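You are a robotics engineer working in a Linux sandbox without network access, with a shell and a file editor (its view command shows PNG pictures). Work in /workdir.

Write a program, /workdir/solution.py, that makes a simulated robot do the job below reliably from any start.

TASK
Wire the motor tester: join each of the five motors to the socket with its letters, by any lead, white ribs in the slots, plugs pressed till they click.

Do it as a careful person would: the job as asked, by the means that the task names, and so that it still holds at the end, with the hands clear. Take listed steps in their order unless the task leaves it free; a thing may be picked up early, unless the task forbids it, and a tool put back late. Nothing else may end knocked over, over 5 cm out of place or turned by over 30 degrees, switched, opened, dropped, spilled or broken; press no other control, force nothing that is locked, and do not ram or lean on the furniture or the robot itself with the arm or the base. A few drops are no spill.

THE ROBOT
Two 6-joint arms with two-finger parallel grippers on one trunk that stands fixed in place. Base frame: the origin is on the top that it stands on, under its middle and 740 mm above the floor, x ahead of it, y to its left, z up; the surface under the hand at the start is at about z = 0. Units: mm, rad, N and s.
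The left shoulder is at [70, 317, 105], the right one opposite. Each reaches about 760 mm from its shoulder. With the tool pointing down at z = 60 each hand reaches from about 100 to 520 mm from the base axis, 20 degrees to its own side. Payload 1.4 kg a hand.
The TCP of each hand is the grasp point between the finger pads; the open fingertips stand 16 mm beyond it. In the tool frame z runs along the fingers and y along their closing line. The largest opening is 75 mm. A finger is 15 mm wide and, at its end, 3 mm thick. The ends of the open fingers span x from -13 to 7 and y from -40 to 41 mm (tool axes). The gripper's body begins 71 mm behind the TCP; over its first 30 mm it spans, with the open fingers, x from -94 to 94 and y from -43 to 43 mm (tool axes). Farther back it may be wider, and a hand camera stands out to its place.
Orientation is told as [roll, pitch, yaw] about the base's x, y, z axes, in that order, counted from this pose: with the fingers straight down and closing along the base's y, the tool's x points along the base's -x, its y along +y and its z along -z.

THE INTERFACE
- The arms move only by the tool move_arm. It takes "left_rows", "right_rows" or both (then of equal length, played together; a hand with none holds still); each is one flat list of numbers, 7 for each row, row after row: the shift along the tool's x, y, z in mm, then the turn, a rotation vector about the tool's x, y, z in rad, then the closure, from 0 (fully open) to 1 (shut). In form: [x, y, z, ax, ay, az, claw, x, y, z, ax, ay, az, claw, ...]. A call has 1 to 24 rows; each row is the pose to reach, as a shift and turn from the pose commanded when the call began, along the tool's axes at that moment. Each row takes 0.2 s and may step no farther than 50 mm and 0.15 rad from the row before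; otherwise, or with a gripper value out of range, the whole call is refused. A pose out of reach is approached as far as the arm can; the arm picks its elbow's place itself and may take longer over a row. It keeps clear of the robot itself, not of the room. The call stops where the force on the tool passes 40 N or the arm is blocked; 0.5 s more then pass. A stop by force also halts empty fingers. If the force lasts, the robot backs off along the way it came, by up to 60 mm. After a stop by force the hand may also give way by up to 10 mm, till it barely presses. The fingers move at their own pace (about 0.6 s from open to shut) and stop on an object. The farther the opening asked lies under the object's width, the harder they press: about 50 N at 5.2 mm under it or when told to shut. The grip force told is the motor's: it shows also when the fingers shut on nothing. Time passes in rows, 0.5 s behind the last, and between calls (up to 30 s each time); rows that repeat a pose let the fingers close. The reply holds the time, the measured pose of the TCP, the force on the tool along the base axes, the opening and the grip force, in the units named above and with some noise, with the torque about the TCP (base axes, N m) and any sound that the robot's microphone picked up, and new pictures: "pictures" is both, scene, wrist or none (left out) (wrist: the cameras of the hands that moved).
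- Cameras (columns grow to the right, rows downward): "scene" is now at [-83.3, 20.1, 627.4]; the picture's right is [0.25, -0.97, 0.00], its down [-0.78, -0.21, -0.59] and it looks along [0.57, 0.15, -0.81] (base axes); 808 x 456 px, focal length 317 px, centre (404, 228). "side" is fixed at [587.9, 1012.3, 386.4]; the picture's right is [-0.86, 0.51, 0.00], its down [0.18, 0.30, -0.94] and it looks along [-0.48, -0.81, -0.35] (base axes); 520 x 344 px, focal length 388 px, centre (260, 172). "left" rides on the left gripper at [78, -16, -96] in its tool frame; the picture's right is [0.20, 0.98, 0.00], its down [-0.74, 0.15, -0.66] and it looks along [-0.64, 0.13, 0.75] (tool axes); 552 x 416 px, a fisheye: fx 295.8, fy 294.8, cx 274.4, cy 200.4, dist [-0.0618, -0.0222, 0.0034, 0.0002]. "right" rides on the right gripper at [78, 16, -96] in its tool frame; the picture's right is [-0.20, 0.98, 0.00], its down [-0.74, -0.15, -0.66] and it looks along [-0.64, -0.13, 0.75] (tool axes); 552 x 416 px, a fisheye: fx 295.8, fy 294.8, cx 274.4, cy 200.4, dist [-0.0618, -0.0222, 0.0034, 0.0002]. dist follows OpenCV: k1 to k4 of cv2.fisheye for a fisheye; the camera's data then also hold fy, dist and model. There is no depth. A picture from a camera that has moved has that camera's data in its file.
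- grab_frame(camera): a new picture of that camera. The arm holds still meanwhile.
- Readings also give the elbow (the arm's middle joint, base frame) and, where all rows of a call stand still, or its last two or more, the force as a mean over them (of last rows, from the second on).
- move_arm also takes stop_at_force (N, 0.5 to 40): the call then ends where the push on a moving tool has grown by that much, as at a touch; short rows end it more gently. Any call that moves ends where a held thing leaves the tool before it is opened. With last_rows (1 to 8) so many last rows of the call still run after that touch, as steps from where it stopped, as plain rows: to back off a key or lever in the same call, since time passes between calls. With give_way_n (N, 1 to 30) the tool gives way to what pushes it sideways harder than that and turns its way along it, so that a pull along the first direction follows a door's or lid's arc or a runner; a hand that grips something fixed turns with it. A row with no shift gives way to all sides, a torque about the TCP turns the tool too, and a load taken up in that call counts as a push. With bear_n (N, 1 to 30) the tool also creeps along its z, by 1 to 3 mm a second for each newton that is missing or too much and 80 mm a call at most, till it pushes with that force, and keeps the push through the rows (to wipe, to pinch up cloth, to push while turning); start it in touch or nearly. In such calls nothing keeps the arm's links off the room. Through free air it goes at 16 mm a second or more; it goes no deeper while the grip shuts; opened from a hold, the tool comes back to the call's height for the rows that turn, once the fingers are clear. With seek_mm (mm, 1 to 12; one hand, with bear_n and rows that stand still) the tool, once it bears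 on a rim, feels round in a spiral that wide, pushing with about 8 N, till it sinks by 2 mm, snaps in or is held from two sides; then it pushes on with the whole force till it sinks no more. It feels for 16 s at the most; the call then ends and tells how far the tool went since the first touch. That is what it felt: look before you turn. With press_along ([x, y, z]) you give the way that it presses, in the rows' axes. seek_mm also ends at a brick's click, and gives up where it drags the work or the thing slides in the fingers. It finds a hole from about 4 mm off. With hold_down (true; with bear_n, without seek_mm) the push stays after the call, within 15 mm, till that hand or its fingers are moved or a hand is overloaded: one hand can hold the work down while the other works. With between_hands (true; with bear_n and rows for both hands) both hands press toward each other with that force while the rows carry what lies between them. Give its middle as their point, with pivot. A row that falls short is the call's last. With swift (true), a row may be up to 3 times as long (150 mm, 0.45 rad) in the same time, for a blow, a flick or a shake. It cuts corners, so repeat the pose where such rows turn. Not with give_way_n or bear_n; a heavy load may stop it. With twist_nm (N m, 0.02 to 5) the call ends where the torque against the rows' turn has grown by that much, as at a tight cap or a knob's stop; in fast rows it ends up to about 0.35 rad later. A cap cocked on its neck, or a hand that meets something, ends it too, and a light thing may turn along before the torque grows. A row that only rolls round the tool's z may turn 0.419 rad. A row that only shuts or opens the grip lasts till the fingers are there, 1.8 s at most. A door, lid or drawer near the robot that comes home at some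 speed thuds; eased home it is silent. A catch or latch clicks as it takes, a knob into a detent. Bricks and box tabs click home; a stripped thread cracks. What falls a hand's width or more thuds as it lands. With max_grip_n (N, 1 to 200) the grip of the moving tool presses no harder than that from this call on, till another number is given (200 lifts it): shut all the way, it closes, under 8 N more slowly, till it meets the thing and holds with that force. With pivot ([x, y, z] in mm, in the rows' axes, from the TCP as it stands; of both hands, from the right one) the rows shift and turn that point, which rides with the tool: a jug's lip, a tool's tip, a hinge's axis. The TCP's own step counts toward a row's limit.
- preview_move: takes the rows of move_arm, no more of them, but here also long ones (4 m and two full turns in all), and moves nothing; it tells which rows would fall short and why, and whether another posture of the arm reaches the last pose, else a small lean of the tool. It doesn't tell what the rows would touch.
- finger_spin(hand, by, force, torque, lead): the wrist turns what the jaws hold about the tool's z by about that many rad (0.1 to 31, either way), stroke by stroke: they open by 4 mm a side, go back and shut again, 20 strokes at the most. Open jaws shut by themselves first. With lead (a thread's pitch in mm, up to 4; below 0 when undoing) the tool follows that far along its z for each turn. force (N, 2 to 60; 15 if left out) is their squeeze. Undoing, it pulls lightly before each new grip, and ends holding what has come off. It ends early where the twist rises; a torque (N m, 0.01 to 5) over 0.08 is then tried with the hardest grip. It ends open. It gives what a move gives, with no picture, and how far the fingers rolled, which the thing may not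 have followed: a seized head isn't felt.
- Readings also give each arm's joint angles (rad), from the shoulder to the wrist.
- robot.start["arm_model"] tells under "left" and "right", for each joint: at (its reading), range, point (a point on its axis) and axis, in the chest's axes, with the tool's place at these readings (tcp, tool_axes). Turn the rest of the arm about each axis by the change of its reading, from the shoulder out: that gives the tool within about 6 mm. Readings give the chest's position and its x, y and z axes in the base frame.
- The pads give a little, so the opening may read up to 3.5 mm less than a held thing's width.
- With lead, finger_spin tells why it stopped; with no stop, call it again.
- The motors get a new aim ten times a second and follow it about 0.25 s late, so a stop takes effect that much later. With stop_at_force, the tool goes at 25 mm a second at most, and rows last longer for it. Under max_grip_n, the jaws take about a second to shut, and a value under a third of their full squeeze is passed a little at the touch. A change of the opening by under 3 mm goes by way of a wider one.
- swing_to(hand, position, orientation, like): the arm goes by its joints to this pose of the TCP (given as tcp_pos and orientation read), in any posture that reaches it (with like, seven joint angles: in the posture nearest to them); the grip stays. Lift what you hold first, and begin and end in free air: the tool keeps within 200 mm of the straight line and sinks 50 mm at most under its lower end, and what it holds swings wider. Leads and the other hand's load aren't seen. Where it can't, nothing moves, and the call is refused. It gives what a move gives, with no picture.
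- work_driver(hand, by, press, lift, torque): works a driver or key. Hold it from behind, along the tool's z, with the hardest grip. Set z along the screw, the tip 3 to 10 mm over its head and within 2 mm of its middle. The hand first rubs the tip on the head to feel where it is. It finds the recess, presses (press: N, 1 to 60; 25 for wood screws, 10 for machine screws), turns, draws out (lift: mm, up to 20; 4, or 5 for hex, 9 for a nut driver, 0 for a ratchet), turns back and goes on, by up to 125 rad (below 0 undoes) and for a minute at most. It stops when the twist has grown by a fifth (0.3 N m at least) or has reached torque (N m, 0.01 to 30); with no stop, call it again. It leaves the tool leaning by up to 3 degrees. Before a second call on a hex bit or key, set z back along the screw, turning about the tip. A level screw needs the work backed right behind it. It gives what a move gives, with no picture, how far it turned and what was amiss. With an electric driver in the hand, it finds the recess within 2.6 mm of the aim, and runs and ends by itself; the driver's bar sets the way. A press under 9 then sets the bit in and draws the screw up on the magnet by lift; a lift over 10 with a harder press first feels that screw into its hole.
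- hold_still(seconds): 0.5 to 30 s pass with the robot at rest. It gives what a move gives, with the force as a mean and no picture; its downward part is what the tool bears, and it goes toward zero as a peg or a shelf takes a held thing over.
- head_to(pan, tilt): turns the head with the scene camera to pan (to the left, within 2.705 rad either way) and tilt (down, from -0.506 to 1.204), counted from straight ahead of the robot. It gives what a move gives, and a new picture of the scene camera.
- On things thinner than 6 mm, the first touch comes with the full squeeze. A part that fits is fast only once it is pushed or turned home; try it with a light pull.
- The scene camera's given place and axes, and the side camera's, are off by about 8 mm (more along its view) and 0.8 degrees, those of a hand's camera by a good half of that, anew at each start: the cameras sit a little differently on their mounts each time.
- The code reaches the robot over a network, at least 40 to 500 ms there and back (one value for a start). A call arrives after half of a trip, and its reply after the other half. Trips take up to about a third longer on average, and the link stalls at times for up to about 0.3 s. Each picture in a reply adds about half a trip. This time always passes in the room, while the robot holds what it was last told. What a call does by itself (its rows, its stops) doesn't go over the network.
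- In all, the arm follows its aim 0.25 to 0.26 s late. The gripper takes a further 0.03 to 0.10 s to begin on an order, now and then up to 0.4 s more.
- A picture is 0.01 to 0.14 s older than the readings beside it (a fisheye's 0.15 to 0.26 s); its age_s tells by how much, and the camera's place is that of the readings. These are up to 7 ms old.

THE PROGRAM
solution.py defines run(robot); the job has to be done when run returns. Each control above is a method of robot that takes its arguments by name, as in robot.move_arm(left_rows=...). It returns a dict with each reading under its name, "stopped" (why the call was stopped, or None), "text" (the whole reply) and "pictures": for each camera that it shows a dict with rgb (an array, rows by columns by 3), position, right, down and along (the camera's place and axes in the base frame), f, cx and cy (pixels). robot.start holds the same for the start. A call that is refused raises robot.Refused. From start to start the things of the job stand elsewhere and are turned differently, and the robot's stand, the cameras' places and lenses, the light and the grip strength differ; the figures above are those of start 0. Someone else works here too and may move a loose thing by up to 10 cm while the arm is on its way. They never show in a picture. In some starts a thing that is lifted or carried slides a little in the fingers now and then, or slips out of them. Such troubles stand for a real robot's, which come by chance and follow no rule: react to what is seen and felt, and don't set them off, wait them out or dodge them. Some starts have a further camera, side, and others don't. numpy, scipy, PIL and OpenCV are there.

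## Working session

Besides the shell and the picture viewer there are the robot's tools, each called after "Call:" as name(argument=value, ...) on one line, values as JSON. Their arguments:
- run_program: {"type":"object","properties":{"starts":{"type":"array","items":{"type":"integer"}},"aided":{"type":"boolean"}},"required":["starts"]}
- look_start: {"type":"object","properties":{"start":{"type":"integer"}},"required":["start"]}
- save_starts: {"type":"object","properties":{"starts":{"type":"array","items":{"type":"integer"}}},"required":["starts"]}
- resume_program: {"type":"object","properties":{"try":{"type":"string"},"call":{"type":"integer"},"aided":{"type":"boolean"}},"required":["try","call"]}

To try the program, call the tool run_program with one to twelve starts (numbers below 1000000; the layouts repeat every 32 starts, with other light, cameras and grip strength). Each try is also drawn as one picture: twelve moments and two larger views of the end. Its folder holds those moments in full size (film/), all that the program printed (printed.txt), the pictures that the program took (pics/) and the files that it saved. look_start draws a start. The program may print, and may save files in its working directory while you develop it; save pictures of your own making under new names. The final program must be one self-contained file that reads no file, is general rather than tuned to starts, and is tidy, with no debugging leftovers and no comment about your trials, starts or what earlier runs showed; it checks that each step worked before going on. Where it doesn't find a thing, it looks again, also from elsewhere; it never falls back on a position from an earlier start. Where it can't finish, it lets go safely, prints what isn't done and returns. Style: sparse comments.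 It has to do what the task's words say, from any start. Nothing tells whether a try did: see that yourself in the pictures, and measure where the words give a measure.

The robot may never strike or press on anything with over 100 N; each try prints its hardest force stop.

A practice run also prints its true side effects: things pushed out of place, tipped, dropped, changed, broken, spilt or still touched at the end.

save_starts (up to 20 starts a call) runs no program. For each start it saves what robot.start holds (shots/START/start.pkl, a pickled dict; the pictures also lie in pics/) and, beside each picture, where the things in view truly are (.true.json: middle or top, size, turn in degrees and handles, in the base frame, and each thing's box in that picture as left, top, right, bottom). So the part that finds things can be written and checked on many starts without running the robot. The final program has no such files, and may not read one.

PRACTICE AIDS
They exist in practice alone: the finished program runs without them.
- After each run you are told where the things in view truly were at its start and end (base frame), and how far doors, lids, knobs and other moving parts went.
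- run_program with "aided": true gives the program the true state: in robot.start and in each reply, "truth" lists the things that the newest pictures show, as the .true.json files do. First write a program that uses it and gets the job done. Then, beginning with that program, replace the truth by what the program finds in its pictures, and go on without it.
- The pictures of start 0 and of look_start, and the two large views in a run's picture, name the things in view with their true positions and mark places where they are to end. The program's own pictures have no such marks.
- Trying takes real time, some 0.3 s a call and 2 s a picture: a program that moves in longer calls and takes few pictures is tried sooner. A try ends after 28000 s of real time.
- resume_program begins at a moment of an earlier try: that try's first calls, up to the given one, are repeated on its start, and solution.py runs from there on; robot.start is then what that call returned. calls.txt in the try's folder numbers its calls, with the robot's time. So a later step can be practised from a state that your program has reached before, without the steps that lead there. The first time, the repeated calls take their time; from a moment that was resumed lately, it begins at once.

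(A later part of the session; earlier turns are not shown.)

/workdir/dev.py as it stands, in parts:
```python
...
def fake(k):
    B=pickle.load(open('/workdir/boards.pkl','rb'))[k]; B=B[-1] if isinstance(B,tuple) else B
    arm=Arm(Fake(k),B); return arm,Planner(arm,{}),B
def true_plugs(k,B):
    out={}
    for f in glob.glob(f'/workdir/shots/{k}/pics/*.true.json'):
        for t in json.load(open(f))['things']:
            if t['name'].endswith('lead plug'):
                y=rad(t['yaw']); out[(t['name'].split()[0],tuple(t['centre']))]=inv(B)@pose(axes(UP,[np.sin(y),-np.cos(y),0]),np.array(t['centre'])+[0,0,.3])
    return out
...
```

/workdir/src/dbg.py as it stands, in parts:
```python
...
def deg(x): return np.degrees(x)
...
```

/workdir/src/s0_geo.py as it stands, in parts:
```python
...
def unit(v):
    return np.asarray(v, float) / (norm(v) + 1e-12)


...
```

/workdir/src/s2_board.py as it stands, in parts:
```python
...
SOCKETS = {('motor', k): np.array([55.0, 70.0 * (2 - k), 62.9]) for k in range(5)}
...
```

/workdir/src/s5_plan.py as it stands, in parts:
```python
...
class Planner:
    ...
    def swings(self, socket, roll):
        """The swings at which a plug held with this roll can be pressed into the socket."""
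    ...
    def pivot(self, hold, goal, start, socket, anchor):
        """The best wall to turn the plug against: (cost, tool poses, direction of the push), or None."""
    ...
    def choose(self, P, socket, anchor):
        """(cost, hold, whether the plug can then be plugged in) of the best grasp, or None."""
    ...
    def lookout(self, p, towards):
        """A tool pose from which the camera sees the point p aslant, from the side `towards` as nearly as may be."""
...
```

```bash
cd /workdir; cat > t10.py <<'E'
from dev import *
for k in [int(a) for a in sys.argv[1:]]:
    arm,pl,B=fake(k); t=time.time(); o=[]
    TP=true_plugs(k,B)
    for (c,cen),P in sorted(TP.items(),key=lambda a:a[0]):
        if any(c2==c and Q[0,3]>P[0,3]+5 for (c2,_),Q in TP.items()): continue
        s=('motor',0) if c=='green' else ('box',1) if P[1,3]>0 else ('box',3)
        r=pl.choose(P,s,None); lk=pl.lookout(P[:3,3],unit(arm.foot-P[:3,3]))
        v=unit((lk@arm.calibration.mount)[:3,3]-P[:3,3])
        pv=r and r[2] and pl.pivot(r[1],0,P[:3,3],s,None)
        o.append(f"{c[:2]}:{r and (round(float(r[0]),1),round(deg(r[1].swing)),r[1].roll,r[2])} w{pv and pv[1][-1][:2,3].round()} lk{deg(np.arccos(v[2])):.0f}")
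    sw=[]
    for s in SOCKETS:
        a=[pl.swings(s,r) for r in range(4)]
        sw.append(''.join(str(r) for r in range(4) if a[r])+(f"[{deg(min(a[0])):.0f},{deg(max(a[0])):.0f}]" if a[0] and (len(a[0])<9) else ''))
    print(k,B[:2,3].round(),' '.join(sw),'\n    ',' '.join(o),round(time.time()-t))
E
(python t10.py 0 1 2 3 4 5 > v/o1.txt 2>&1 &  python t10.py 7 9 14 15 21 22 > v/o2.txt 2>&1; wait; sleep 3); cat v/o1.txt v/o2.txt
```

```text
0 [306. 272.] 013[-4,24] 013 013 013[-4,24] 013[-4,24] 013 013 013 013 013 
     bl:(1.2, 70, 0, True) w[-47. 134.] lk35 gr:(1.3, 75, 0, True) w[ 63. 163.] lk35 or:(1.8, 85, 0, True) w[  63. -164.] lk35 re:(1.2, 70, 0, True) w[-68. 134.] lk35 ye:(1.2, 70, 0, True) w[ -88. -134.] lk35 3
1 [304. 258.] 013 013 013 013[-4,24] 013[-4,24] 013 013[-20,8] 013 013 013 
     bl:(1.3, 70, 0, True) w[-47. 134.] lk36 gr:(1.5, 80, 0, True) w[ 63. 164.] lk36 or:(1.7, 80, 0, True) w[  63. -164.] lk36 re:(1.2, 70, 0, True) w[-68. 134.] lk36 ye:(1.2, 70, 0, True) w[ -88. -134.] lk34 3
2 [296. 160.] 013 013 013[-4,24] 013[-4,24] 03[4,24] 013 013 013 0123 023 
     bl:(1.3, 70, 0, True) w[-47. 134.] lk36 gr:(2.3, 85, 0, True) w[ 63. 164.] lk36 or:(2.1, 95, 0, True) w[  63. -165.] lk36 re:(1.2, 70, 0, True) w[-68. 134.] lk36 ye:(1.3, 75, 0, True) w[ -88. -134.] lk36 3
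3 [248. 287.] 013 013 013 013 013 013[-24,4] 013[-24,-12] 013[-24,-8] 013 0123 
     bl:(1.3, 70, 0, True) w[-68. 134.] lk36 gr:(1.2, 70, 0, True) w[ 63. 163.] lk36 or:(2.0, 90, 0, True) w[  63. -164.] lk36 re:(1.4, 70, 0, True) w[-68. 134.] lk36 ye:(2.0, 90, 0, True) w[ -88. -135.] lk36 3
4 [244. 261.] 013 013 013 013 013 013[-24,-8] 013[-24,-16] 013[-24,0] 0123 0123 
     bl:(1.5, 70, 0, True) w[ 63. 163.] lk36 gr:(2.3, 85, 0, True) w[ 63. 164.] lk36 or:(1.4, 75, 0, True) w[ -47. -134.] lk36 re:(1.4, 70, 0, True) w[-47. 134.] lk36 ye:(1.9, 75, 0, True) w[ -88. -134.] lk36 3
5 [251. 335.] 013 013 013 013 013 0123 013[-24,4] 013[-24,-8] 013[-24,-8] 013 
     bl:(1.2, 70, 0, True) w[-47. 134.] lk36 gr:(1.7, 85, 0, True) w[ 63. 164.] lk36 or:(1.2, 70, 0, True) w[ -47. -134.] lk36 re:(1.2, 70, 0, True) w[-88. 134.] lk36 ye:(1.2, 70, 0, True) w[ -68. -134.] lk34 3
7 [249. 311.] 013 013 013 013 013 0123 013[-24,-4] 013[-24,-12] 013[-24,0] 0123 
     bl:(1.5, 75, 0, True) w[-47. 135.] lk36 gr:(1.2, 70, 0, True) w[ 63. 163.] lk36 or:(1.3, 70, 0, True) w[  63. -163.] lk36 re:(1.3, 70, 0, True) w[-68. 134.] lk36 ye:(1.2, 70, 0, True) w[ -88. -134.] lk36 3
9 [294. 278.] 013 013 013 013 013[-4,24] 013 013[-24,4] 013 013 013 
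     bl:(1.2, 70, 0, True) w[-47. 134.] lk36 gr:(1.7, 85, 0, True) w[ 63. 164.] lk36 or:(1.8, 85, 0, True) w[  63. -164.] lk36 re:(1.2, 70, 0, True) w[-88. 134.] lk35 ye:(1.2, 70, 0, True) w[ -88. -134.] lk35 3
14 [251. 225.] 013 013 013 013 013 013[-24,-12] 013[-24,-4] 013 0123 023 
     bl:(1.2, 70, 0, True) w[-47. 134.] lk36 gr:(1.1, 70, 0, True) w[ 63. 163.] lk36 or:(2.0, 90, 0, True) w[  63. -164.] lk36 re:(1.3, 70, 0, True) w[-68. 134.] lk36 ye:(1.6, 80, 0, True) w[ -68. -135.] lk36 3
15 [243. 221.] 013 013 013 013 013 013[-24,-16] 013[-24,-8] 013 0123 023 
     bl:(1.2, 70, 0, True) w[-47. 134.] lk36 gr:(1.1, 70, 0, True) w[ 63. 163.] lk36 or:(1.6, 80, 0, True) w[  63. -164.] lk36 re:(1.3, 70, 0, True) w[-68. 134.] lk32 ye:(1.6, 80, 0, True) w[ -68. -135.] lk36 3
21 [298. 278.] 013 013 013 013 013[-4,24] 013 013 013 013 013 
     bl:(1.3, 70, 0, True) w[-47. 134.] lk36 gr:(2.9, 100, 0, True) w[ 63. 165.] lk40 or:(1.2, 70, 0, True) w[ -68. -134.] lk36 re:(1.2, 70, 0, True) w[-88. 134.] lk36 ye:(1.2, 70, 0, True) w[ -88. -134.] lk36 3
22 [298. 280.] 013 013 013 013 013[-4,24] 013 013 013 013 013 
     bl:(1.2, 70, 0, True) w[-47. 134.] lk36 gr:(2.9, 100, 0, True) w[ 63. 165.] lk41 or:(1.7, 80, 0, True) w[  63. -164.] lk36 re:(1.2, 70, 0, True) w[-88. 134.] lk34 ye:(1.2, 70, 0, True) w[ -88. -134.] lk36 3
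```

Call:
run_program(starts=[0,1,3,9,14,22], aided=true)

```text
start 0: the program ran to its end; ended at 434 s after 166 calls; force stops 0; side effects: none; picture: runs/024_start0/film.png
truly, at the start (base frame, mm): red-plugged lead middle [182.0, 601.0, 3.0]; red lead plug middle [186.0, 494.0, 6.0], turned 14.0 degrees; red lead plug middle [229.0, 504.0, 6.0], turned 14.0 degrees; blue-plugged lead middle [299.0, 609.0, 3.0]; blue lead plug middle [278.0, 503.0, 6.0], turned 0.0 degrees; blue lead plug middle [322.0, 503.0, 6.0], turned 0.0 degrees; green-plugged lead middle [399.0, 597.0, 3.0]; green lead plug middle [386.0, 489.0, 6.0], turned 5.0 degrees; green lead plug middle [430.0, 493.0, 6.0], turned 5.0 degrees; yellow-plugged lead middle [126.0, 26.0, 3.0]; yellow lead plug middle [103.0, 132.0, 6.0], turned -179.0 degrees; yellow lead plug middle [147.0, 132.0, 6.0], turned -179.0 degrees; orange-plugged lead middle [343.0, -84.0, 3.0]; orange lead plug middle [336.0, 24.0, 6.0], turned 172.0 degrees; orange lead plug middle [380.0, 18.0, 6.0], turned 172.0 degrees; ring gear middle [290.0, -265.0, 14.0], turned -90.0 degrees
truly, at the end (base frame, mm): red-plugged lead middle [287.0, 374.0, 66.0]; red lead plug middle [174.0, 414.0, 10.0], turned -97.0 degrees; red lead plug middle [242.0, 320.0, 48.0], turned -89.0 degrees; blue-plugged lead middle [299.0, 609.0, 3.0]; blue lead plug middle [278.0, 503.0, 6.0], turned 0.0 degrees; blue lead plug middle [322.0, 503.0, 6.0], turned 0.0 degrees; green-plugged lead middle [306.0, 373.0, 84.0]; green lead plug middle [243.0, 270.0, 49.0], turned -90.0 degrees; green lead plug middle [352.0, 410.0, 69.0], turned -90.0 degrees; yellow-plugged lead middle [126.0, 26.0, 3.0]; yellow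 lead plug middle [103.0, 132.0, 6.0], turned -179.0 degrees; yellow lead plug middle [147.0, 132.0, 6.0], turned -179.0 degrees; orange-plugged lead middle [314.0, 197.0, 140.0]; orange lead plug middle [242.0, 220.0, 48.0], turned -90.0 degrees; orange lead plug middle [352.0, 130.0, 70.0], turned -90.0 degrees; ring gear middle [290.0, -265.0, 14.0], turned -90.0 degrees
ZL, green lead: the fingers closed to 18.3 mm
solution.py:1028: RuntimeWarning: invalid value encountered in arccos
  off = np.arccos(unit(apply(inv(camera), p)) @ [0, -0.2, 0.98])
Y, red lead: out of reach
Y, red lead: out of reach
Y, red lead: out of reach
the red lead could not be plugged in at Y
ZR, orange lead: the fingers closed to 19.4 mm
seated 5 t 433.6

start 1: the program ran to its end; ended at 468 s after 165 calls; force stops 0; side effects: none; picture: runs/024_start1/film.png
truly, at the start (base frame, mm): red-plugged lead middle [229.0, 604.0, 3.0]; red lead plug middle [185.0, 516.0, 6.0], turned -32.0 degrees; red lead plug middle [223.0, 493.0, 6.0], turned -32.0 degrees; blue-plugged lead middle [281.0, 654.0, 3.0]; blue lead plug middle [251.0, 550.0, 6.0], turned -5.0 degrees; blue lead plug middle [294.0, 546.0, 6.0], turned -5.0 degrees; green-plugged lead middle [385.0, 628.0, 3.0]; green lead plug middle [360.0, 523.0, 6.0], turned -2.0 degrees; green lead plug middle [404.0, 522.0, 6.0], turned -2.0 degrees; yellow-plugged lead middle [135.0, 48.0, 3.0]; yellow lead plug middle [85.0, 144.0, 6.0], turned -164.0 degrees; yellow lead plug middle [127.0, 156.0, 6.0], turned -164.0 degrees; orange-plugged lead middle [297.0, -102.0, 3.0]; orange lead plug middle [317.0, 5.0, 6.0], turned 158.0 degrees; orange lead plug middle [358.0, -12.0, 6.0], turned 158.0 degrees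; ring gear middle [290.0, -265.0, 14.0], turned -90.0 degrees
truly, at the end (base frame, mm): red-plugged lead middle [291.0, 372.0, 50.0]; red lead plug middle [188.0, 425.0, 18.0], turned -156.0 degrees; red lead plug middle [242.0, 320.0, 48.0], turned -90.0 degrees; blue-plugged lead middle [281.0, 654.0, 3.0]; blue lead plug middle [252.0, 551.0, 6.0], turned -4.0 degrees; blue lead plug middle [294.0, 546.0, 6.0], turned -5.0 degrees; green-plugged lead middle [293.0, 377.0, 30.0]; green lead plug middle [138.0, 393.0, 7.0], turned -68.0 degrees; green lead plug middle [324.0, 253.0, 19.0], turned -1.0 degrees; yellow-plugged lead middle [135.0, 48.0, 3.0]; yellow lead plug middle [85.0, 144.0, 6.0], turned -164.0 degrees; yellow lead plug middle [127.0, 156.0, 6.0], turned -164.0 degrees; orange-plugged lead middle [382.0, 88.0, 44.0]; orange lead plug middle [256.0, 70.0, 8.0], turned -7.0 degrees; orange lead plug middle [352.0, 130.0, 70.0], turned -88.0 degrees; ring gear middle [290.0, -265.0, 14.0], turned -90.0 degrees
ZL, green lead: the fingers closed to 19.5 mm
ZL, green lead: the plug has turned in the fingers
ZL, green lead: stopped in row 16 (left hand): the held thing left the tool; the commanded pose is now the measured one
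the green lead could not be plugged in at ZL
Y, red lead: the fingers closed to 0.0 mm
Y, red lead: the plug has moved to where it cannot be taken this way
Y, red lead: the fingers closed to 4.3 mm
the red lead could not be plugged in at Y
ZR, orange lead: stopped in row 24 (left hand): the held thing left the tool; the commanded pose is now the measured one
seated 3 t 466.8

start 3: the program ran to its end; ended at 86 s after 37 calls; force stops 0; side effects: none; picture: runs/024_start3/film.png
truly, at the start (base frame, mm): red-plugged lead middle [138.0, 647.0, 3.0]; red lead plug middle [126.0, 540.0, 6.0], turned 6.0 degrees; red lead plug middle [170.0, 544.0, 6.0], turned 6.0 degrees; blue-plugged lead middle [167.0, 588.0, 12.0]; blue lead plug middle [127.0, 489.0, 6.0], turned -4.0 degrees; blue lead plug middle [171.0, 486.0, 6.0], turned -4.0 degrees; green-plugged lead middle [309.0, 613.0, 3.0]; green lead plug middle [339.0, 509.0, 6.0], turned 28.0 degrees; green lead plug middle [378.0, 529.0, 6.0], turned 28.0 degrees; yellow-plugged lead middle [68.0, -59.0, 3.0]; yellow lead plug middle [62.0, 49.0, 6.0], turned 172.0 degrees; yellow lead plug middle [105.0, 43.0, 6.0], turned 172.0 degrees; orange-plugged lead middle [386.0, -90.0, 3.0]; orange lead plug middle [317.0, -7.0, 6.0], turned -152.0 degrees; orange lead plug middle [356.0, 14.0, 6.0], turned -152.0 degrees; wiring chart middle [542.0, 284.0, 133.0], turned -94.0 degrees
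truly, at the end (base frame, mm): red-plugged lead middle [138.0, 647.0, 3.0]; red lead plug middle [126.0, 540.0, 6.0], turned 6.0 degrees; red lead plug middle [170.0, 544.0, 6.0], turned 6.0 degrees; blue-plugged lead middle [167.0, 588.0, 12.0]; blue lead plug middle [127.0, 489.0, 6.0], turned -4.0 degrees; blue lead plug middle [171.0, 486.0, 6.0], turned -4.0 degrees; green-plugged lead middle [374.0, 440.0, 86.0]; green lead plug middle [284.0, 456.0, 12.0], turned -115.0 degrees; green lead plug middle [302.0, 410.0, 69.0], turned -90.0 degrees; yellow-plugged lead middle [68.0, -59.0, 3.0]; yellow lead plug middle [62.0, 49.0, 6.0], turned 172.0 degrees; yellow lead plug middle [105.0, 43.0, 6.0], turned 172.0 degrees; orange-plugged lead middle [386.0, -90.0, 3.0]; orange lead plug middle [317.0, -7.0, 6.0], turned -152.0 degrees; orange lead plug middle [356.0, 14.0, 6.0], turned -152.0 degrees; ring gear middle [240.0, -265.0, 14.0], turned -90.0 degrees
ZL, green lead: the plug is out of reach
Traceback (most recent call last):
  File "solution.py", line 1409, in plug_in
    cost, planned, usable, P, views = self.choose(self.find(colour, anchor), socket, anchor)
                                      ~~~~~~~~~~~^^^^^^^^^^^^^^^^^^^^^^^^^^^^^^^^^^^^^^^^^^^
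  File "solution.py", line 1399, in choose
    raise Failed('the plug is out of reach')
<run_path>.Failed: the plug is out of reach

During handling of the above exception, another exception occurred:

Traceback (most recent call last):
  File "solution.py", line 1464, in run
    job.wire()
    ~~~~~~~~^^
  File "solution.py", line 1449, in wire
    self.plug_in(colour, socket)
    ~~~~~~~~~~~~^^^^^^^^^^^^^^^^
  File "solution.py", line 1422, in plug_in
    self.recover(colour, hold, anchor)
    ~~~~~~~~~~~~^^^^^^^^^^^^^^^^^^^^^^
  File "solution.py", line 1434, in recover
    self.let_go()
    ~~~~~~~~~~~^^
  File "solution.py", line 1338, in let_go
    arm.grip(max(arm.width, 16) + 10, max_grip_n=FIRM_GRIP)
    ~~~~~~~~^^^^^^^^^^^^^^^^^^^^^^^^^^^^^^^^^^^^^^^^^^^^^^^
  File "solution.py", line 854, in grip
    self.follow([self.command], width=width, rest=1, **options)
    ~~~~~~~~~~~^^^^^^^^^^^^^^^^^^^^^^^^^^^^^^^^^^^^^^^^^^^^^^^^
  File "solution.py", line 788, in follow
    self.read(self.robot.move_arm(left_rows=rows, pictures='wrist' if look and not path else 'none', **options))
              ~~~~~~~~~~~~~~~~~~~^^^^^^^^^^^^^^^^^^^^^^^^^^^^^^^^^^^^^^^^^^^^^^^^^^^^^^^^^^^^^^^^^^^^^^^^^^^^^^
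Refused: -0.06666666666666665 is not a number from 0 to 1
seated 1 t 85.1

start 9: the program ran to its end; ended at 422 s after 171 calls; force stops 1, the hardest at 40 N; side effects: rig orange lead is still touched; picture: runs/024_start9/film.png
truly, at the start (base frame, mm): red-plugged lead middle [133.0, 528.0, 3.0]; red lead plug middle [77.0, 436.0, 6.0], turned -19.0 degrees; red lead plug middle [118.0, 421.0, 6.0], turned -19.0 degrees; blue-plugged lead middle [223.0, 607.0, 3.0]; blue lead plug middle [244.0, 501.0, 6.0], turned 23.0 degrees; blue lead plug middle [285.0, 518.0, 6.0], turned 23.0 degrees; green-plugged lead middle [392.0, 638.0, 3.0]; green lead plug middle [362.0, 534.0, 6.0], turned -5.0 degrees; green lead plug middle [406.0, 530.0, 6.0], turned -5.0 degrees; yellow-plugged lead middle [103.0, 20.0, 3.0]; yellow lead plug middle [83.0, 127.0, 6.0], turned 179.0 degrees; yellow lead plug middle [127.0, 126.0, 6.0], turned 179.0 degrees; orange-plugged lead middle [379.0, -62.0, 3.0]; orange lead plug middle [364.0, 45.0, 6.0], turned 176.0 degrees; orange lead plug middle [408.0, 42.0, 6.0], turned 176.0 degrees; ring gear middle [290.0, -265.0, 14.0], turned -90.0 degrees
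truly, at the end (base frame, mm): red-plugged lead middle [321.0, 344.0, 67.0]; red lead plug middle [289.0, 461.0, 9.0], turned -165.0 degrees; red lead plug middle [242.0, 320.0, 48.0], turned -90.0 degrees; blue-plugged lead middle [223.0, 607.0, 3.0]; blue lead plug middle [244.0, 501.0, 6.0], turned 23.0 degrees; blue lead plug middle [285.0, 518.0, 6.0], turned 23.0 degrees; green-plugged lead middle [275.0, 361.0, 47.0]; green lead plug middle [242.0, 270.0, 48.0], turned -90.0 degrees; green lead plug middle [334.0, 382.0, 16.0], turned -109.0 degrees; yellow-plugged lead middle [103.0, 20.0, 3.0]; yellow lead plug middle [83.0, 127.0, 6.0], turned 179.0 degrees; yellow lead plug middle [127.0, 126.0, 6.0], turned 179.0 degrees; orange-plugged lead middle [434.0, 117.0, 115.0]; orange lead plug middle [384.0, 80.0, 15.0], turned -53.0 degrees; orange lead plug middle [352.0, 130.0, 69.0], turned -90.0 degrees; ring gear middle [290.0, -265.0, 14.0], turned -90.0 degrees
ZL, green lead: the plug has turned in the fingers
solution.py:1028: RuntimeWarning: invalid value encountered in arccos
  off = np.arccos(unit(apply(inv(camera), p)) @ [0, -0.2, 0.98])
Y, red lead: the fingers stand 3.1 mm apart
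Y, red lead: the fingers closed to 0.0 mm
Y, red lead: stopped in row 3 (left hand): the force on the tool passed its limit at 40 N (the readings are from after the stop); the commanded pose is now the measured one
the red lead could not be plugged in at Y
ZR, orange lead: the plug is not where it was
seated 4 t 422.1

start 14: the program ran to its end; ended at 194 s after 73 calls; force stops 0; side effects: none; picture: runs/024_start14/film.png
truly, at the start (base frame, mm): red-plugged lead middle [111.0, 543.0, 3.0]; red lead plug middle [41.0, 461.0, 6.0], turned -28.0 degrees; red lead plug middle [80.0, 440.0, 6.0], turned -28.0 degrees; blue-plugged lead middle [256.0, 550.0, 4.0]; blue lead plug middle [219.0, 445.0, 6.0], turned -11.0 degrees; blue lead plug middle [249.0, 450.0, 6.0], turned -18.0 degrees; green-plugged lead middle [314.0, 546.0, 4.0]; green lead plug middle [306.0, 442.0, 6.0], turned 9.0 degrees; green lead plug middle [348.0, 441.0, 6.0], turned 9.0 degrees; yellow-plugged lead middle [143.0, -159.0, 3.0]; yellow lead plug middle [122.0, -53.0, 6.0], turned 180.0 degrees; yellow lead plug middle [166.0, -53.0, 6.0], turned 180.0 degrees; orange-plugged lead middle [388.0, -98.0, 3.0]; orange lead plug middle [325.0, -11.0, 6.0], turned -156.0 degrees; orange lead plug middle [365.0, 7.0, 6.0], turned -156.0 degrees; ring gear middle [240.0, -315.0, 14.0], turned -90.0 degrees
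truly, at the end (base frame, mm): red-plugged lead middle [111.0, 543.0, 3.0]; red lead plug middle [41.0, 461.0, 6.0], turned -28.0 degrees; red lead plug middle [80.0, 440.0, 6.0], turned -28.0 degrees; blue-plugged lead middle [320.0, 412.0, 18.0]; blue lead plug middle [220.0, 452.0, 8.0], turned -128.0 degrees; blue lead plug middle [220.0, 431.0, 8.0], turned 169.0 degrees; green-plugged lead middle [353.0, 368.0, 73.0]; green lead plug middle [303.0, 360.0, 70.0], turned -90.0 degrees; green lead plug middle [313.0, 384.0, 70.0], turned -128.0 degrees; yellow-plugged lead middle [143.0, -159.0, 3.0]; yellow lead plug middle [122.0, -53.0, 6.0], turned 180.0 degrees; yellow lead plug middle [166.0, -53.0, 6.0], turned 180.0 degrees; orange-plugged lead middle [388.0, -98.0, 3.0]; orange lead plug middle [325.0, -11.0, 6.0], turned -156.0 degrees; orange lead plug middle [365.0, 7.0, 6.0], turned -156.0 degrees; ring gear middle [240.0, -315.0, 14.0], turned -90.0 degrees
ZL, green lead: no plug shows between the fingers
ZL, green lead: out of reach
ZL, green lead: the plug is out of reach
Traceback (most recent call last):
  File "solution.py", line 1409, in plug_in
    cost, planned, usable, P, views = self.choose(self.find(colour, anchor), socket, anchor)
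                                      ~~~~~~~~~~~^^^^^^^^^^^^^^^^^^^^^^^^^^^^^^^^^^^^^^^^^^^
  File "solution.py", line 1399, in choose
    raise Failed('the plug is out of reach')
<run_path>.Failed: the plug is out of reach

During handling of the above exception, another exception occurred:

Traceback (most recent call last):
  File "solution.py", line 1464, in run
    job.wire()
    ~~~~~~~~^^
  File "solution.py", line 1449, in wire
    self.plug_in(colour, socket)
    ~~~~~~~~~~~~^^^^^^^^^^^^^^^^
  File "solution.py", line 1422, in plug_in
    self.recover(colour, hold, anchor)
    ~~~~~~~~~~~~^^^^^^^^^^^^^^^^^^^^^^
  File "solution.py", line 1434, in recover
    self.let_go()
    ~~~~~~~~~~~^^
  File "solution.py", line 1338, in let_go
    arm.grip(max(arm.width, 16) + 10, max_grip_n=FIRM_GRIP)
    ~~~~~~~~^^^^^^^^^^^^^^^^^^^^^^^^^^^^^^^^^^^^^^^^^^^^^^^
  File "solution.py", line 854, in grip
    self.follow([self.command], width=width, rest=1, **options)
    ~~~~~~~~~~~^^^^^^^^^^^^^^^^^^^^^^^^^^^^^^^^^^^^^^^^^^^^^^^^
  File "solution.py", line 788, in follow
    self.read(self.robot.move_arm(left_rows=rows, pictures='wrist' if look and not path else 'none', **options))
              ~~~~~~~~~~~~~~~~~~~^^^^^^^^^^^^^^^^^^^^^^^^^^^^^^^^^^^^^^^^^^^^^^^^^^^^^^^^^^^^^^^^^^^^^^^^^^^^^^
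Refused: -0.06266666666666665 is not a number from 0 to 1
seated 1 t 192.3

start 22: the program ran to its end; ended at 210 s after 60 calls; force stops 1, the hardest at 40 N; side effects: none; picture: runs/024_start22/film.png
truly, at the start (base frame, mm): red-plugged lead middle [37.0, 526.0, 3.0]; red lead plug middle [81.0, 427.0, 6.0], turned 36.0 degrees; red lead plug middle [116.0, 452.0, 6.0], turned 36.0 degrees; blue-plugged lead middle [270.0, 604.0, 3.0]; blue lead plug middle [263.0, 497.0, 6.0], turned 8.0 degrees; blue lead plug middle [307.0, 503.0, 6.0], turned 8.0 degrees; green-plugged lead middle [475.0, 603.0, 3.0]; green lead plug middle [457.0, 496.0, 6.0], turned 2.0 degrees; green lead plug middle [501.0, 498.0, 6.0], turned 2.0 degrees; yellow-plugged lead middle [161.0, -61.0, 3.0]; yellow lead plug middle [166.0, 47.0, 6.0], turned 165.0 degrees; yellow lead plug middle [208.0, 36.0, 6.0], turned 165.0 degrees; orange-plugged lead middle [295.0, -95.0, 3.0]; orange lead plug middle [292.0, 13.0, 6.0], turned 170.0 degrees; orange lead plug middle [335.0, 6.0, 6.0], turned 170.0 degrees; ring gear middle [290.0, -265.0, 14.0], turned -90.0 degrees
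truly, at the end (base frame, mm): red-plugged lead middle [37.0, 526.0, 3.0]; red lead plug middle [81.0, 427.0, 6.0], turned 36.0 degrees; red lead plug middle [116.0, 452.0, 6.0], turned 36.0 degrees; blue-plugged lead middle [270.0, 604.0, 3.0]; blue lead plug middle [263.0, 497.0, 6.0], turned 8.0 degrees; blue lead plug middle [307.0, 503.0, 6.0], turned 8.0 degrees; green-plugged lead middle [426.0, 401.0, 36.0]; green lead plug middle [523.0, 445.0, 6.0], turned -75.0 degrees; green lead plug middle [514.0, 420.0, 6.0], turned -57.0 degrees; yellow-plugged lead middle [161.0, -61.0, 3.0]; yellow lead plug middle [166.0, 47.0, 6.0], turned 165.0 degrees; yellow lead plug middle [208.0, 36.0, 6.0], turned 165.0 degrees; orange-plugged lead middle [295.0, -95.0, 3.0]; orange lead plug middle [292.0, 13.0, 6.0], turned 170.0 degrees; orange lead plug middle [335.0, 6.0, 6.0], turned 170.0 degrees; ring gear middle [290.0, -265.0, 14.0], turned -90.0 degrees
k (most recent call last):
  File "solution.py", line 1409, in plug_in
    cost, planned, usable, P, views = self.choose(self.find(colour, anchor), socket, anchor)
                                                  ~~~~~~~~~^^^^^^^^^^^^^^^^
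  File "solution.py", line 1228, in find
    found = likely and self.examine(colour, likely[0])
                       ~~~~~~~~~~~~^^^^^^^^^^^^^^^^^^^
  File "solution.py", line 1192, in examine
    arm.travel(G, max(G[2, 3] + 30, 120) if near else CLEAR_HEIGHT, width=70, look=True)
    ~~~~~~~~~~^^^^^^^^^^^^^^^^^^^^^^^^^^^^^^^^^^^^^^^^^^^^^^^^^^^^^^^^^^^^^^^^^^^^^^^^^^
  File "solution.py", line 851, in travel
    self.go(poses + [G], step=[35] * len(poses) + [22], **options)
    ~~~~~~~^^^^^^^^^^^^^^^^^^^^^^^^^^^^^^^^^^^^^^^^^^^^^^^^^^^^^^^
  File "solution.py", line 827, in go
    self.follow(path[1:], **options)
    ~~~~~~~~~~~^^^^^^^^^^^^^^^^^^^^^
  File "solution.py", line 793, in follow
    raise Blocked(reason)
<run_path>.Blocked: stopped in row 11 (left hand): the force on the tool passed its limit at 40 N (the readings are from after the stop); the commanded pose is now the measured one

During handling of the above exception, another exception occurred:

Traceback (most recent call last):
  File "solution.py", line 1464, in run
    job.wire()
    ~~~~~~~~^^
  File "solution.py", line 1449, in wire
    self.plug_in(colour, socket)
    ~~~~~~~~~~~~^^^^^^^^^^^^^^^^
  File "solution.py", line 1422, in plug_in
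    self.recover(colour, hold, anchor)
    ~~~~~~~~~~~~^^^^^^^^^^^^^^^^^^^^^^
  File "solution.py", line 1434, in recover
    self.let_go()
    ~~~~~~~~~~~^^
  File "solution.py", line 1338, in let_go
    arm.grip(max(arm.width, 16) + 10, max_grip_n=FIRM_GRIP)
    ~~~~~~~~^^^^^^^^^^^^^^^^^^^^^^^^^^^^^^^^^^^^^^^^^^^^^^^
  File "solution.py", line 854, in grip
    self.follow([self.command], width=width, rest=1, **options)
    ~~~~~~~~~~~^^^^^^^^^^^^^^^^^^^^^^^^^^^^^^^^^^^^^^^^^^^^^^^^
  File "solution.py", line 788, in follow
    self.read(self.robot.move_arm(left_rows=rows, pictures='wrist' if look and not path else 'none', **options))
              ~~~~~~~~~~~~~~~~~~~^^^^^^^^^^^^^^^^^^^^^^^^^^^^^^^^^^^^^^^^^^^^^^^^^^^^^^^^^^^^^^^^^^^^^^^^^^^^^^
Refused: -0.06400000000000006 is not a number from 0 to 1
seated 1 t 208.1
```

```bash
cd /workdir; cat > lg.sh <<'E'
#!/bin/bash
# condensed log: lg.sh RUN START [from] [to]
grep -v "^    go\|   fix\|  cal " runs/$1_start$2/log.txt | awk '/^      snap/{printf " #%s", $2; next} {printf "\n%s", $0}' | sed 's/  */ /g; s/\[ /[/g; s/\. / /g; s/\.\]/]/g; s/ \]/]/g; s/np.float64//g' | cut -c1-${W:-190} | sed -n "${3:-1},${4:-9999}p"
E
chmod +x lg.sh; ./lg.sh 024 0 4
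```

```text
== green ('motor', 0) 0 t 19.3 call 6
 plug [89.4 219.3 6] nose [0.1 -1 -0] rib [0 -0 1] 0.93 [np.float32(0.5)] <[82 217 6] y5 t90> <[126 221 6] y5 t90> #0
 plug [133.2 223 6.2] nose [0.1 -1 -0] rib [0 -0 1] 0.88 [np.float32(0.5)] <[82 217 6] y5 t90> <[126 221 6] y5 t90> #1
 grasp 1.53 80 0 True
 near [132.6 222 6.3] [0.1 -1 -0] [0 -0 1] 0.89 gap -0.2 <[82 217 6] y5 t90> <[126 221 6] y5 t90> #2
 near [132.7 222.2 5.9] [0.1 -1 -0] [0 -0 1] 0.9 gap -0.4 <[82 217 6] y5 t90> <[126 221 6] y5 t90> #3
 down [-0.6 0.1 0.8] [13.4 -0 13.6] [2.2, 2.6, 3.2] <[82 217 6] y5 t90> <[126 221 6] y5 t90>
 held [9.4 0.9 16.5] 70 0 0.92 (0.76) w 15.7 6.9 <[82 217 6] y5 t90> <[127 223 44] y4 t90> #4
 pivot 0.38 [63.9 180.6 59.1] [0 -1 0] goal 2 [-4 24]
 wall [-0.4 -5.7 2.1] [0.2 1 0.1] <[82 191 12] y44 t72> <[57 165 48] y-1 t2>
 held [-10.3 -0.5 24.5] 0 0 0.89 (0.70) w 15.8 5.3 <[84 190 13] y16 t63> <[59 176 82] y-1 t1> #5
 held [-11.7 0.2 27.6] -2 0 0.87 (0.69) w 15.0 46.4 <[96 185 16] y-91 t13> <[38 138 96] y-90 t3> #6
 held [-14 0.6 30.6] 0 0 0.87 (0.69) w 15.0 46.0 <[97 185 16] y-91 t15> <[43 137 88] y-90 t5> #7
 miss [0.3 -0.1 0] nose [-2.7 -0.7 5.2] sight [-0.5 -0.1 0.8]
 pressed [1.2 0.6 -6.9] [0.0, -1.2, 24.8] <[97 185 16] y-92 t15> <[46 136 78] y-90 t3>
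 held [-14.3 0.6 30.6] -1 0 0.87 (0.69) w 15.0 46.5 <[95 185 16] y-102 t13> <[35 133 98] y-90 t4> #8
 held [-14.3 0.5 30.6] 1 0 0.86 (0.68) w 15.0 46.7 <[96 185 16] y-102 t14> <[41 137 90] y-90 t4> #9
 miss [-0.3 0.7 0] nose [-4.2 -0.1 6.4] sight [-0.5 -0.1 0.8]
 HEARD snap call 25
 pressed snap [3.1 0.3 -15] [-0.8, -0.7, 12.2] <[96 186 16] y-103 t14> <[48 138 69] y-90 t0>
 rise ('motor', 0) [-0 0.2 1.3] 0.75 <[95 186 16] y-103 t11> <[48 138 69] y-90 t0> #10
== green ('box', 2) 0 t 78.4 call 29
 plug [97.6 190.3 16.3] nose [0.2 -0 -1] rib [-1 0.2 -0.2] 0.77 [0.0] <[89 187 16] y-102 t7> <[48 138 69] y-90 t0> #11
 plug [100.2 189.2 14.2] nose [-0.7 0.4 -0.6] rib [-0.4 0.5 0.8] 0.56 [np.float32(0.5), np.float32(-0.36)] <[90 189 12] y-131 t58> <[48 138 69] y-90 t0> #12
 plug [98.9 191.4 16.2] nose [-0.8 0.6 0.2] rib [-0.2 -0 -1] 0.39 [0.0, 0.0, 0.0] <[75 205 12] y-134 t63> <[48 138 69] y-90 t0> #13
 plug [81.3 205.2 14.1] nose [-0.6 0.5 -0.6] rib [-0.2 0.6 0.8] 0.92 [np.float32(0.5)] <[75 205 12] y-134 t63> <[48 138 69] y-90 t0> #14
 grasp 1.6 50 0 True
 near [79.5 207.7 12.6] [-0.7 0.6 -0.5] [-0.2 0.5 0.8] 0.91 gap -0.2 <[73 206 10] y-135 t73> <[48 138 69] y-90 t0> #15
 near [80 209 12.2] [-0.7 0.6 -0.4] [-0 0.5 0.8] 0.97 gap -0.1 <[73 207 11] y-136 t70> <[48 138 69] y-90 t0> #16
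 down [1 0 2.2] [9.6 0 15.7] [-6.2, -1.4, 2.0] <[73 208 11] y-137 t72> <[48 138 69] y-90 t0>
 stalled 18.3
 !! the fingers closed to 18.3 mm
== green ('box', 2) 1 t 124.8 call 46
 plug [105.9 186.7 15.3] nose [-0.4 0.4 -0.8] rib [-0.6 0.5 0.5] 0.92 [np.float32(0.5)] <[100 184 15] y-128 t38> <[48 138 69] y-90 t0> #17
 grasp 1.35 50 0 True
 near [106.9 186.9 14.9] [-0.5 0.4 -0.7] [-0.5 0.5 0.7] 0.93 gap -0.2 <[100 184 14] y-131 t42> <[48 138 69] y-90 t0> #18
 near [108.3 185.2 14.6] [-0.6 0.4 -0.7] [-0.5 0.5 0.7] 0.94 gap -0.2 <[100 184 14] y-132 t42> <[48 138 69] y-90 t0> #19
 down [-0.8 -0.5 0.2] [9.6 0 15.7] [-4.9, -1.5, -1.1] <[100 184 13] y-135 t50> <[48 138 69] y-90 t0>
 held [11.7 0.8 15.9] 52 0 0.95 (0.76) w 15.6 6.0 <[98 184 47] y-132 t52> <[48 138 69] y-90 t0> #20
 pivot 0.78 [-46.2 151.5 45] [0 -1 0] goal 0 [-16 12]
 wall [-1.3 -4.9 0.9] [-0 1.3 0.5] <[-54 139 23] y0 t1> <[48 138 69] y-90 t0>
 held [-3.6 -0.5 20.7] -7 0 0.86 (0.71) w 15.8 4.8 <[-51 150 58] y0 t0> <[48 138 69] y-90 t0> #21
 held [-5.3 0.3 23.8] -8 0 0.85 (0.67) w 15.0 46.6 <[-64 -2 70] y-89 t7> <[48 138 69] y-90 t0> #22
 held [-7.6 0.6 26.9] -3 0 0.88 (0.66) w 15.0 46.4 <[-63 -2 62] y-89 t8> <[48 138 69] y-90 t0> #23
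 miss [-1.3 0.9 -0] nose [-3.1 0.4 4.2] sight [-0.4 -0.1 0.9]
 held [-7.8 1 26.9] -5 0 0.88 (0.70) w 15.0 46.3 <[-64 -3 65] y-89 t4> <[48 138 69] y-90 t0> #24
 miss [2.1 0.7 -0] nose [-1.5 -0.2 6.8] sight [-0.4 -0.1 0.9]
 held [-9.1 1.2 29.8] -6 0 0.86 (0.70) w 15.0 47.0 <[-65 -3 64] y-89 t6> <[48 138 69] y-90 t0> #25
 miss [-0.8 0 0] nose [-2.2 -0.3 2.9] sight [-0.4 -0.1 0.9]
 HEARD snap call 61
 pressed snap [4.3 2.1 -12.9] [0.5, 0.1, 14.9] <[-61 -2 49] y-90 t6> <[48 138 69] y-90 t0>
 rise ('box', 2) [0 -0.4 0.1] 0.74 <[-61 -2 49] y-90 t5> <[48 138 69] y-90 t0> #26
== red ('box', 1) 0 t 174.5 call 65
 plug [-111.1 223.1 8] nose [0.1 -1 0.2] rib [-0 0.2 1] 0.84 [np.float32(0.5)] <[-118 222 6] y14 t90> <[-75 232 6] y14 t90> #27
 plug [-68.9 233.8 8.4] nose [0.1 -1 0.2] rib [-0 0.2 1] 0.8 [np.float32(0.5)] <[-118 222 6] y14 t90> <[-75 232 6] y14 t90> #28
 grasp 1.8 80 0 True
 near [-68.2 234 6.2] [0.2 -1 -0] [-0 -0 1] 0.93 gap -0.3 <[-118 222 6] y14 t90> <[-75 232 6] y14 t90> #29
 near [-68.1 233.5 6.1] [0.2 -1 -0] [0 -0 1] 0.91 gap -0.3 <[-118 222 6] y14 t90> <[-75 232 6] y14 t90> #30
 down [0.4 0.7 1.1] [13.4 -0 13.4] [-0.8, 0.3, 5.3] <[-118 222 6] y14 t90> <[-75 232 6] y14 t90>
 held [12.3 1.5 17] 68 0 0.94 (0.78) w 15.7 3.8 <[-118 222 6] y14 t90> <[-75 233 40] y14 t90> #31
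 pivot 0.53 [-66.5 154.1 38.9] [0 -1 0] goal 0 [-16 8]
 wall [-1.9 -4.9 1] [-0.3 1.1 0.2] <[-151 168 6] y-38 t89> <[-76 139 22] y0 t0>
 held [-6.8 -0.5 23.8] -6 0 0.87 (0.71) w 15.8 3.7 <[-155 167 9] y-38 t73> <[-73 148 58] y0 t0> #32
 held [-8.3 0.7 26.8] -6 0 0.89 (0.74) w 15.0 36.5 <[-132 144 11] y-108 t62> <[-68 47 73] y-89 t5> #33
 held [-10.3 0.9 29.7] -7 0 0.91 (0.74) w 15.0 36.5 <[-131 143 10] y-102 t62> <[-65 47 62] y-89 t5> #34
 miss [-1.1 0.2 0] nose [-2.1 -0 2] sight [-0.4 -0.1 0.9]
 pressed [0.7 0.4 -5] [1.2, 0.0, 27.6] <[-131 143 10] y-100 t63> <[-64 47 57] y-89 t6>
 held [-10.2 1.2 29.7] -4 0 0.9 (0.74) w 15.0 36.2 <[-131 143 10] y-100 t63> <[-70 46 76] y-89 t6> #35
 held [-12.3 1.7 32.6] -3 0 0.93 (0.74) w 15.0 36.9 <[-131 143 10] y-100 t63> <[-65 46 67] y-89 t4> #36
 miss [1.1 0.1 0] nose [-1.2 -0.4 4.4] sight [-0.4 -0.1 0.9]
 HEARD snap call 85
 pressed snap [3.7 1.1 -15.1] [1.9, 0.0, 14.2] <[-130 143 10] y-98 t65> <[-62 48 48] y-89 t0>
 rise ('box', 1) [-0.1 0.4 -1.2] 0.77 <[-130 142 10] y-97 t65> <[-62 48 48] y-89 t0> #37
== red ('motor', 3) 0 t 234.6 call 89
 plug [-123.3 144.4 10.9] nose [-0.9 0.2 -0.5] rib [-0.5 -0 0.9] 0.9 [np.float32(0.5)] <[-130 142 10] y-97 t65> <[-62 48 48] y-89 t0> #38
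 grasp 6.32 -75 2 False
 !! out of reach
== red ('motor', 3) 1 t 250.2 call 95
 plug [-122.8 144.8 10.1] nose [-0.9 0.1 -0.4] rib [-0.4 -0 0.9] 0.91 [np.float32(0.5)] <[-130 142 10] y-97 t65> <[-62 48 48] y-89 t0> #39
 grasp 6.54 -75 2 False
 near [-122.3 144.3 11.5] [-0.9 0.1 -0.5] [-0.5 0 0.9] 0.88 gap -0.1 <[-130 142 10] y-97 t65> <[-62 48 48] y-89 t0> #40
 near [-122 143.7 11.5] [-0.9 0.1 -0.5] [-0.5 0.1 0.9] 0.87 gap -0.1 <[-130 142 10] y-97 t65> <[-62 48 48] y-89 t0> #41
 !! out of reach
== red ('motor', 3) 2 t 276.1 call 105
 plug [-122.9 144.7 10.1] nose [-0.9 0.1 -0.4] rib [-0.4 -0 0.9] 0.91 [np.float32(0.5)] <[-130 142 10] y-97 t65> <[-62 48 48] y-89 t0> #42
 grasp 6.49 -75 2 False
 near [-122.8 145.1 11.7] [-0.9 0.1 -0.5] [-0.5 0 0.9] 0.88 gap -0.1 <[-130 142 10] y-97 t65> <[-62 48 48] y-89 t0> #43
 near [-122.5 143.7 11.5] [-0.9 0.1 -0.5] [-0.5 0.1 0.9] 0.87 gap -0.2 <[-130 142 10] y-97 t65> <[-62 48 48] y-89 t0> #44
 !! out of reach
== orange ('motor', 4) 0 t 302.4 call 115
 plug [40.2 -245.8 5.8] nose [0.1 1 -0] rib [0 0 1] 0.9 [np.float32(0.5)] <[32 -248 6] y172 t90> <[76 -254 6] y172 t90> #45
 plug [83.9 -251.9 6] nose [0.2 1 -0] rib [0 0 1] 0.87 [np.float32(0.5)] <[32 -248 6] y172 t90> <[76 -254 6] y172 t90> #46
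 grasp 1.69 85 0 True
 near [84.4 -250.6 6.1] [0.1 1 -0] [0 0 1] 0.76 gap -0.2 <[32 -248 6] y172 t90> <[76 -254 6] y172 t90> #47
 near [83.7 -252.2 5.5] [0.1 1 -0] [0 0 1] 0.81 gap -0.9 <[32 -248 6] y172 t90> <[76 -254 6] y172 t90> #48
 down [-0.4 0.4 0.1] [14.3 -0 12.1] [3.7, -5.4, 2.5] <[32 -248 6] y172 t90> <[76 -254 6] y172 t90>
 held [15.1 -0.3 12.4] 86 0 0.89 (0.74) w 15.5 6.9 <[32 -248 6] y172 t90> <[74 -251 37] y172 t91> #49
 pivot 1.1 [63.3 -188.3 54.3] [0 1 0] goal 6 [0 24]
 wall [-0.3 8.1 2] [-0.1 1.7 -0.5] <[11 -198 13] y-158 t52> <[56 -169 47] y-180 t0>
 held [-4.3 -0.3 24.8] -1 0 0.82 (0.65) w 15.8 4.4 <[8 -195 16] y-156 t36> <[58 -182 81] y180 t1> #50
 held [-6.3 0.1 27.8] 0 0 0.81 (0.67) w 15.0 46.5 <[36 -199 15] y-56 t46> <[37 -145 95] y-91 t5> #51
 held [-8.2 0.7 30.8] 1 0 0.82 (0.69) w 15.0 46.9 <[37 -198 15] y-58 t50> <[44 -144 84] y-91 t5> #52
 miss [-1 -0.2 0] nose [-2.3 -0.5 2.3] sight [-0.5 -0.1 0.9]
 HEARD snap call 129
 pressed snap [2.5 0.7 -13.2] [-2.6, 0.3, 12.2] <[38 -198 14] y-61 t56> <[49 -142 69] y-90 t4>
 rise ('motor', 4) [0 -0.4 1.3] 0.69 <[38 -200 14] y-59 t54> <[48 -142 69] y-90 t2> #53
== orange ('box', 3) 0 t 353.5 call 133
 plug [46 -196.7 9.8] nose [-1 0.1 -0.2] rib [-0.1 -1 0.2] 0.79 [0.0] <[38 -200 14] y-59 t54> <[48 -142 69] y-90 t2> #54
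 plug [45.5 -197.5 12.9] nose [-0.8 -0 -0.6] rib [-0.4 -0.7 0.6] 0.87 [np.float32(0.5), (0.32)] <[38 -199 14] y-60 t55> <[48 -142 69] y-90 t2> #55
 grasp 1.74 50 0 True
 near [44.3 -197.2 15.3] [-0.8 -0 -0.6] [-0.4 -0.7 0.6] 0.92 gap -0.1 <[38 -199 14] y-62 t55> <[48 -142 69] y-90 t2> #56
 near [45.5 -196.6 15.1] [-0.8 -0 -0.6] [-0.4 -0.7 0.6] 0.94 gap -0.1 <[38 -199 14] y-63 t55> <[48 -142 69] y-90 t2> #57
 down [-0.5 -0.2 -0.3] [9.6 -0 15.7] [-2.2, 1.9, -0.5] <[39 -199 13] y-66 t60> <[48 -142 69] y-90 t2>
 stalled 19.4
 !! the fingers closed to 19.4 mm
== orange ('box', 3) 1 t 382.6 call 145
 plug [88.3 -186 17.4] nose [-0.4 -0.1 -0.9] rib [-0.7 -0.6 0.4] 0.87 [(0.49)] <[82 -189 16] y-58 t30> <[48 -142 70] y-90 t2> #58
 grasp 0.89 25 0 True
 near [90.4 -186.7 17.1] [-0.4 -0.1 -0.9] [-0.7 -0.6 0.4] 0.84 gap -0.1 <[84 -188 15] y-50 t38> <[48 -142 70] y-90 t2> #59
 near [91.5 -187 17.2] [-0.4 -0 -0.9] [-0.7 -0.6 0.4] 0.78 gap -0.3 <[86 -187 14] y-53 t48> <[48 -142 70] y-90 t2> #60
 down [0.8 1.5 -1] [6.2 -0 18] [-7.6, 4.7, -1.2] <[85 -188 15] y-51 t43> <[48 -142 70] y-90 t2>
 held [8 -0 15.1] 47 0 0.82 (0.67) w 15.9 5.6 <[86 -189 53] y-60 t41> <[48 -142 70] y-90 t2> #61
 pivot 0.65 [-47 -147.5 45.3] [0 1 0] goal 0 [-16 24]
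 wall [-1.2 2.7 2.1] [0.3 0.5 0.2] <[-56 -143 27] y180 t1> <[48 -142 70] y-90 t2>
 held [-3.6 -1.5 18.1] -4 0 0.84 (0.68) w 15.8 4.7 <[-51 -153 63] y-180 t0> <[48 -142 70] y-90 t2> #62
 held [-5.8 -0.4 21.2] -3 0 0.78 (0.53) w 15.0 46.8 <[-65 -53 71] y-91 t4> <[48 -142 70] y-90 t2> #63
 held [-7.7 -0 24.3] -2 0 0.8 (0.57) w 15.0 46.8 <[-63 -52 60] y-91 t3> <[48 -142 70] y-90 t2> #64
 miss [0 0.3 0] nose [-1.2 0 2.2] sight [-0.5 -0.1 0.9]
 HEARD snap call 160
 pressed snap [2.2 0.1 -10] [-1.0, -0.1, 16.2] <[-62 -52 48] y-90 t2> <[48 -142 70] y-90 t2>
END seated 5 t 433.6
```

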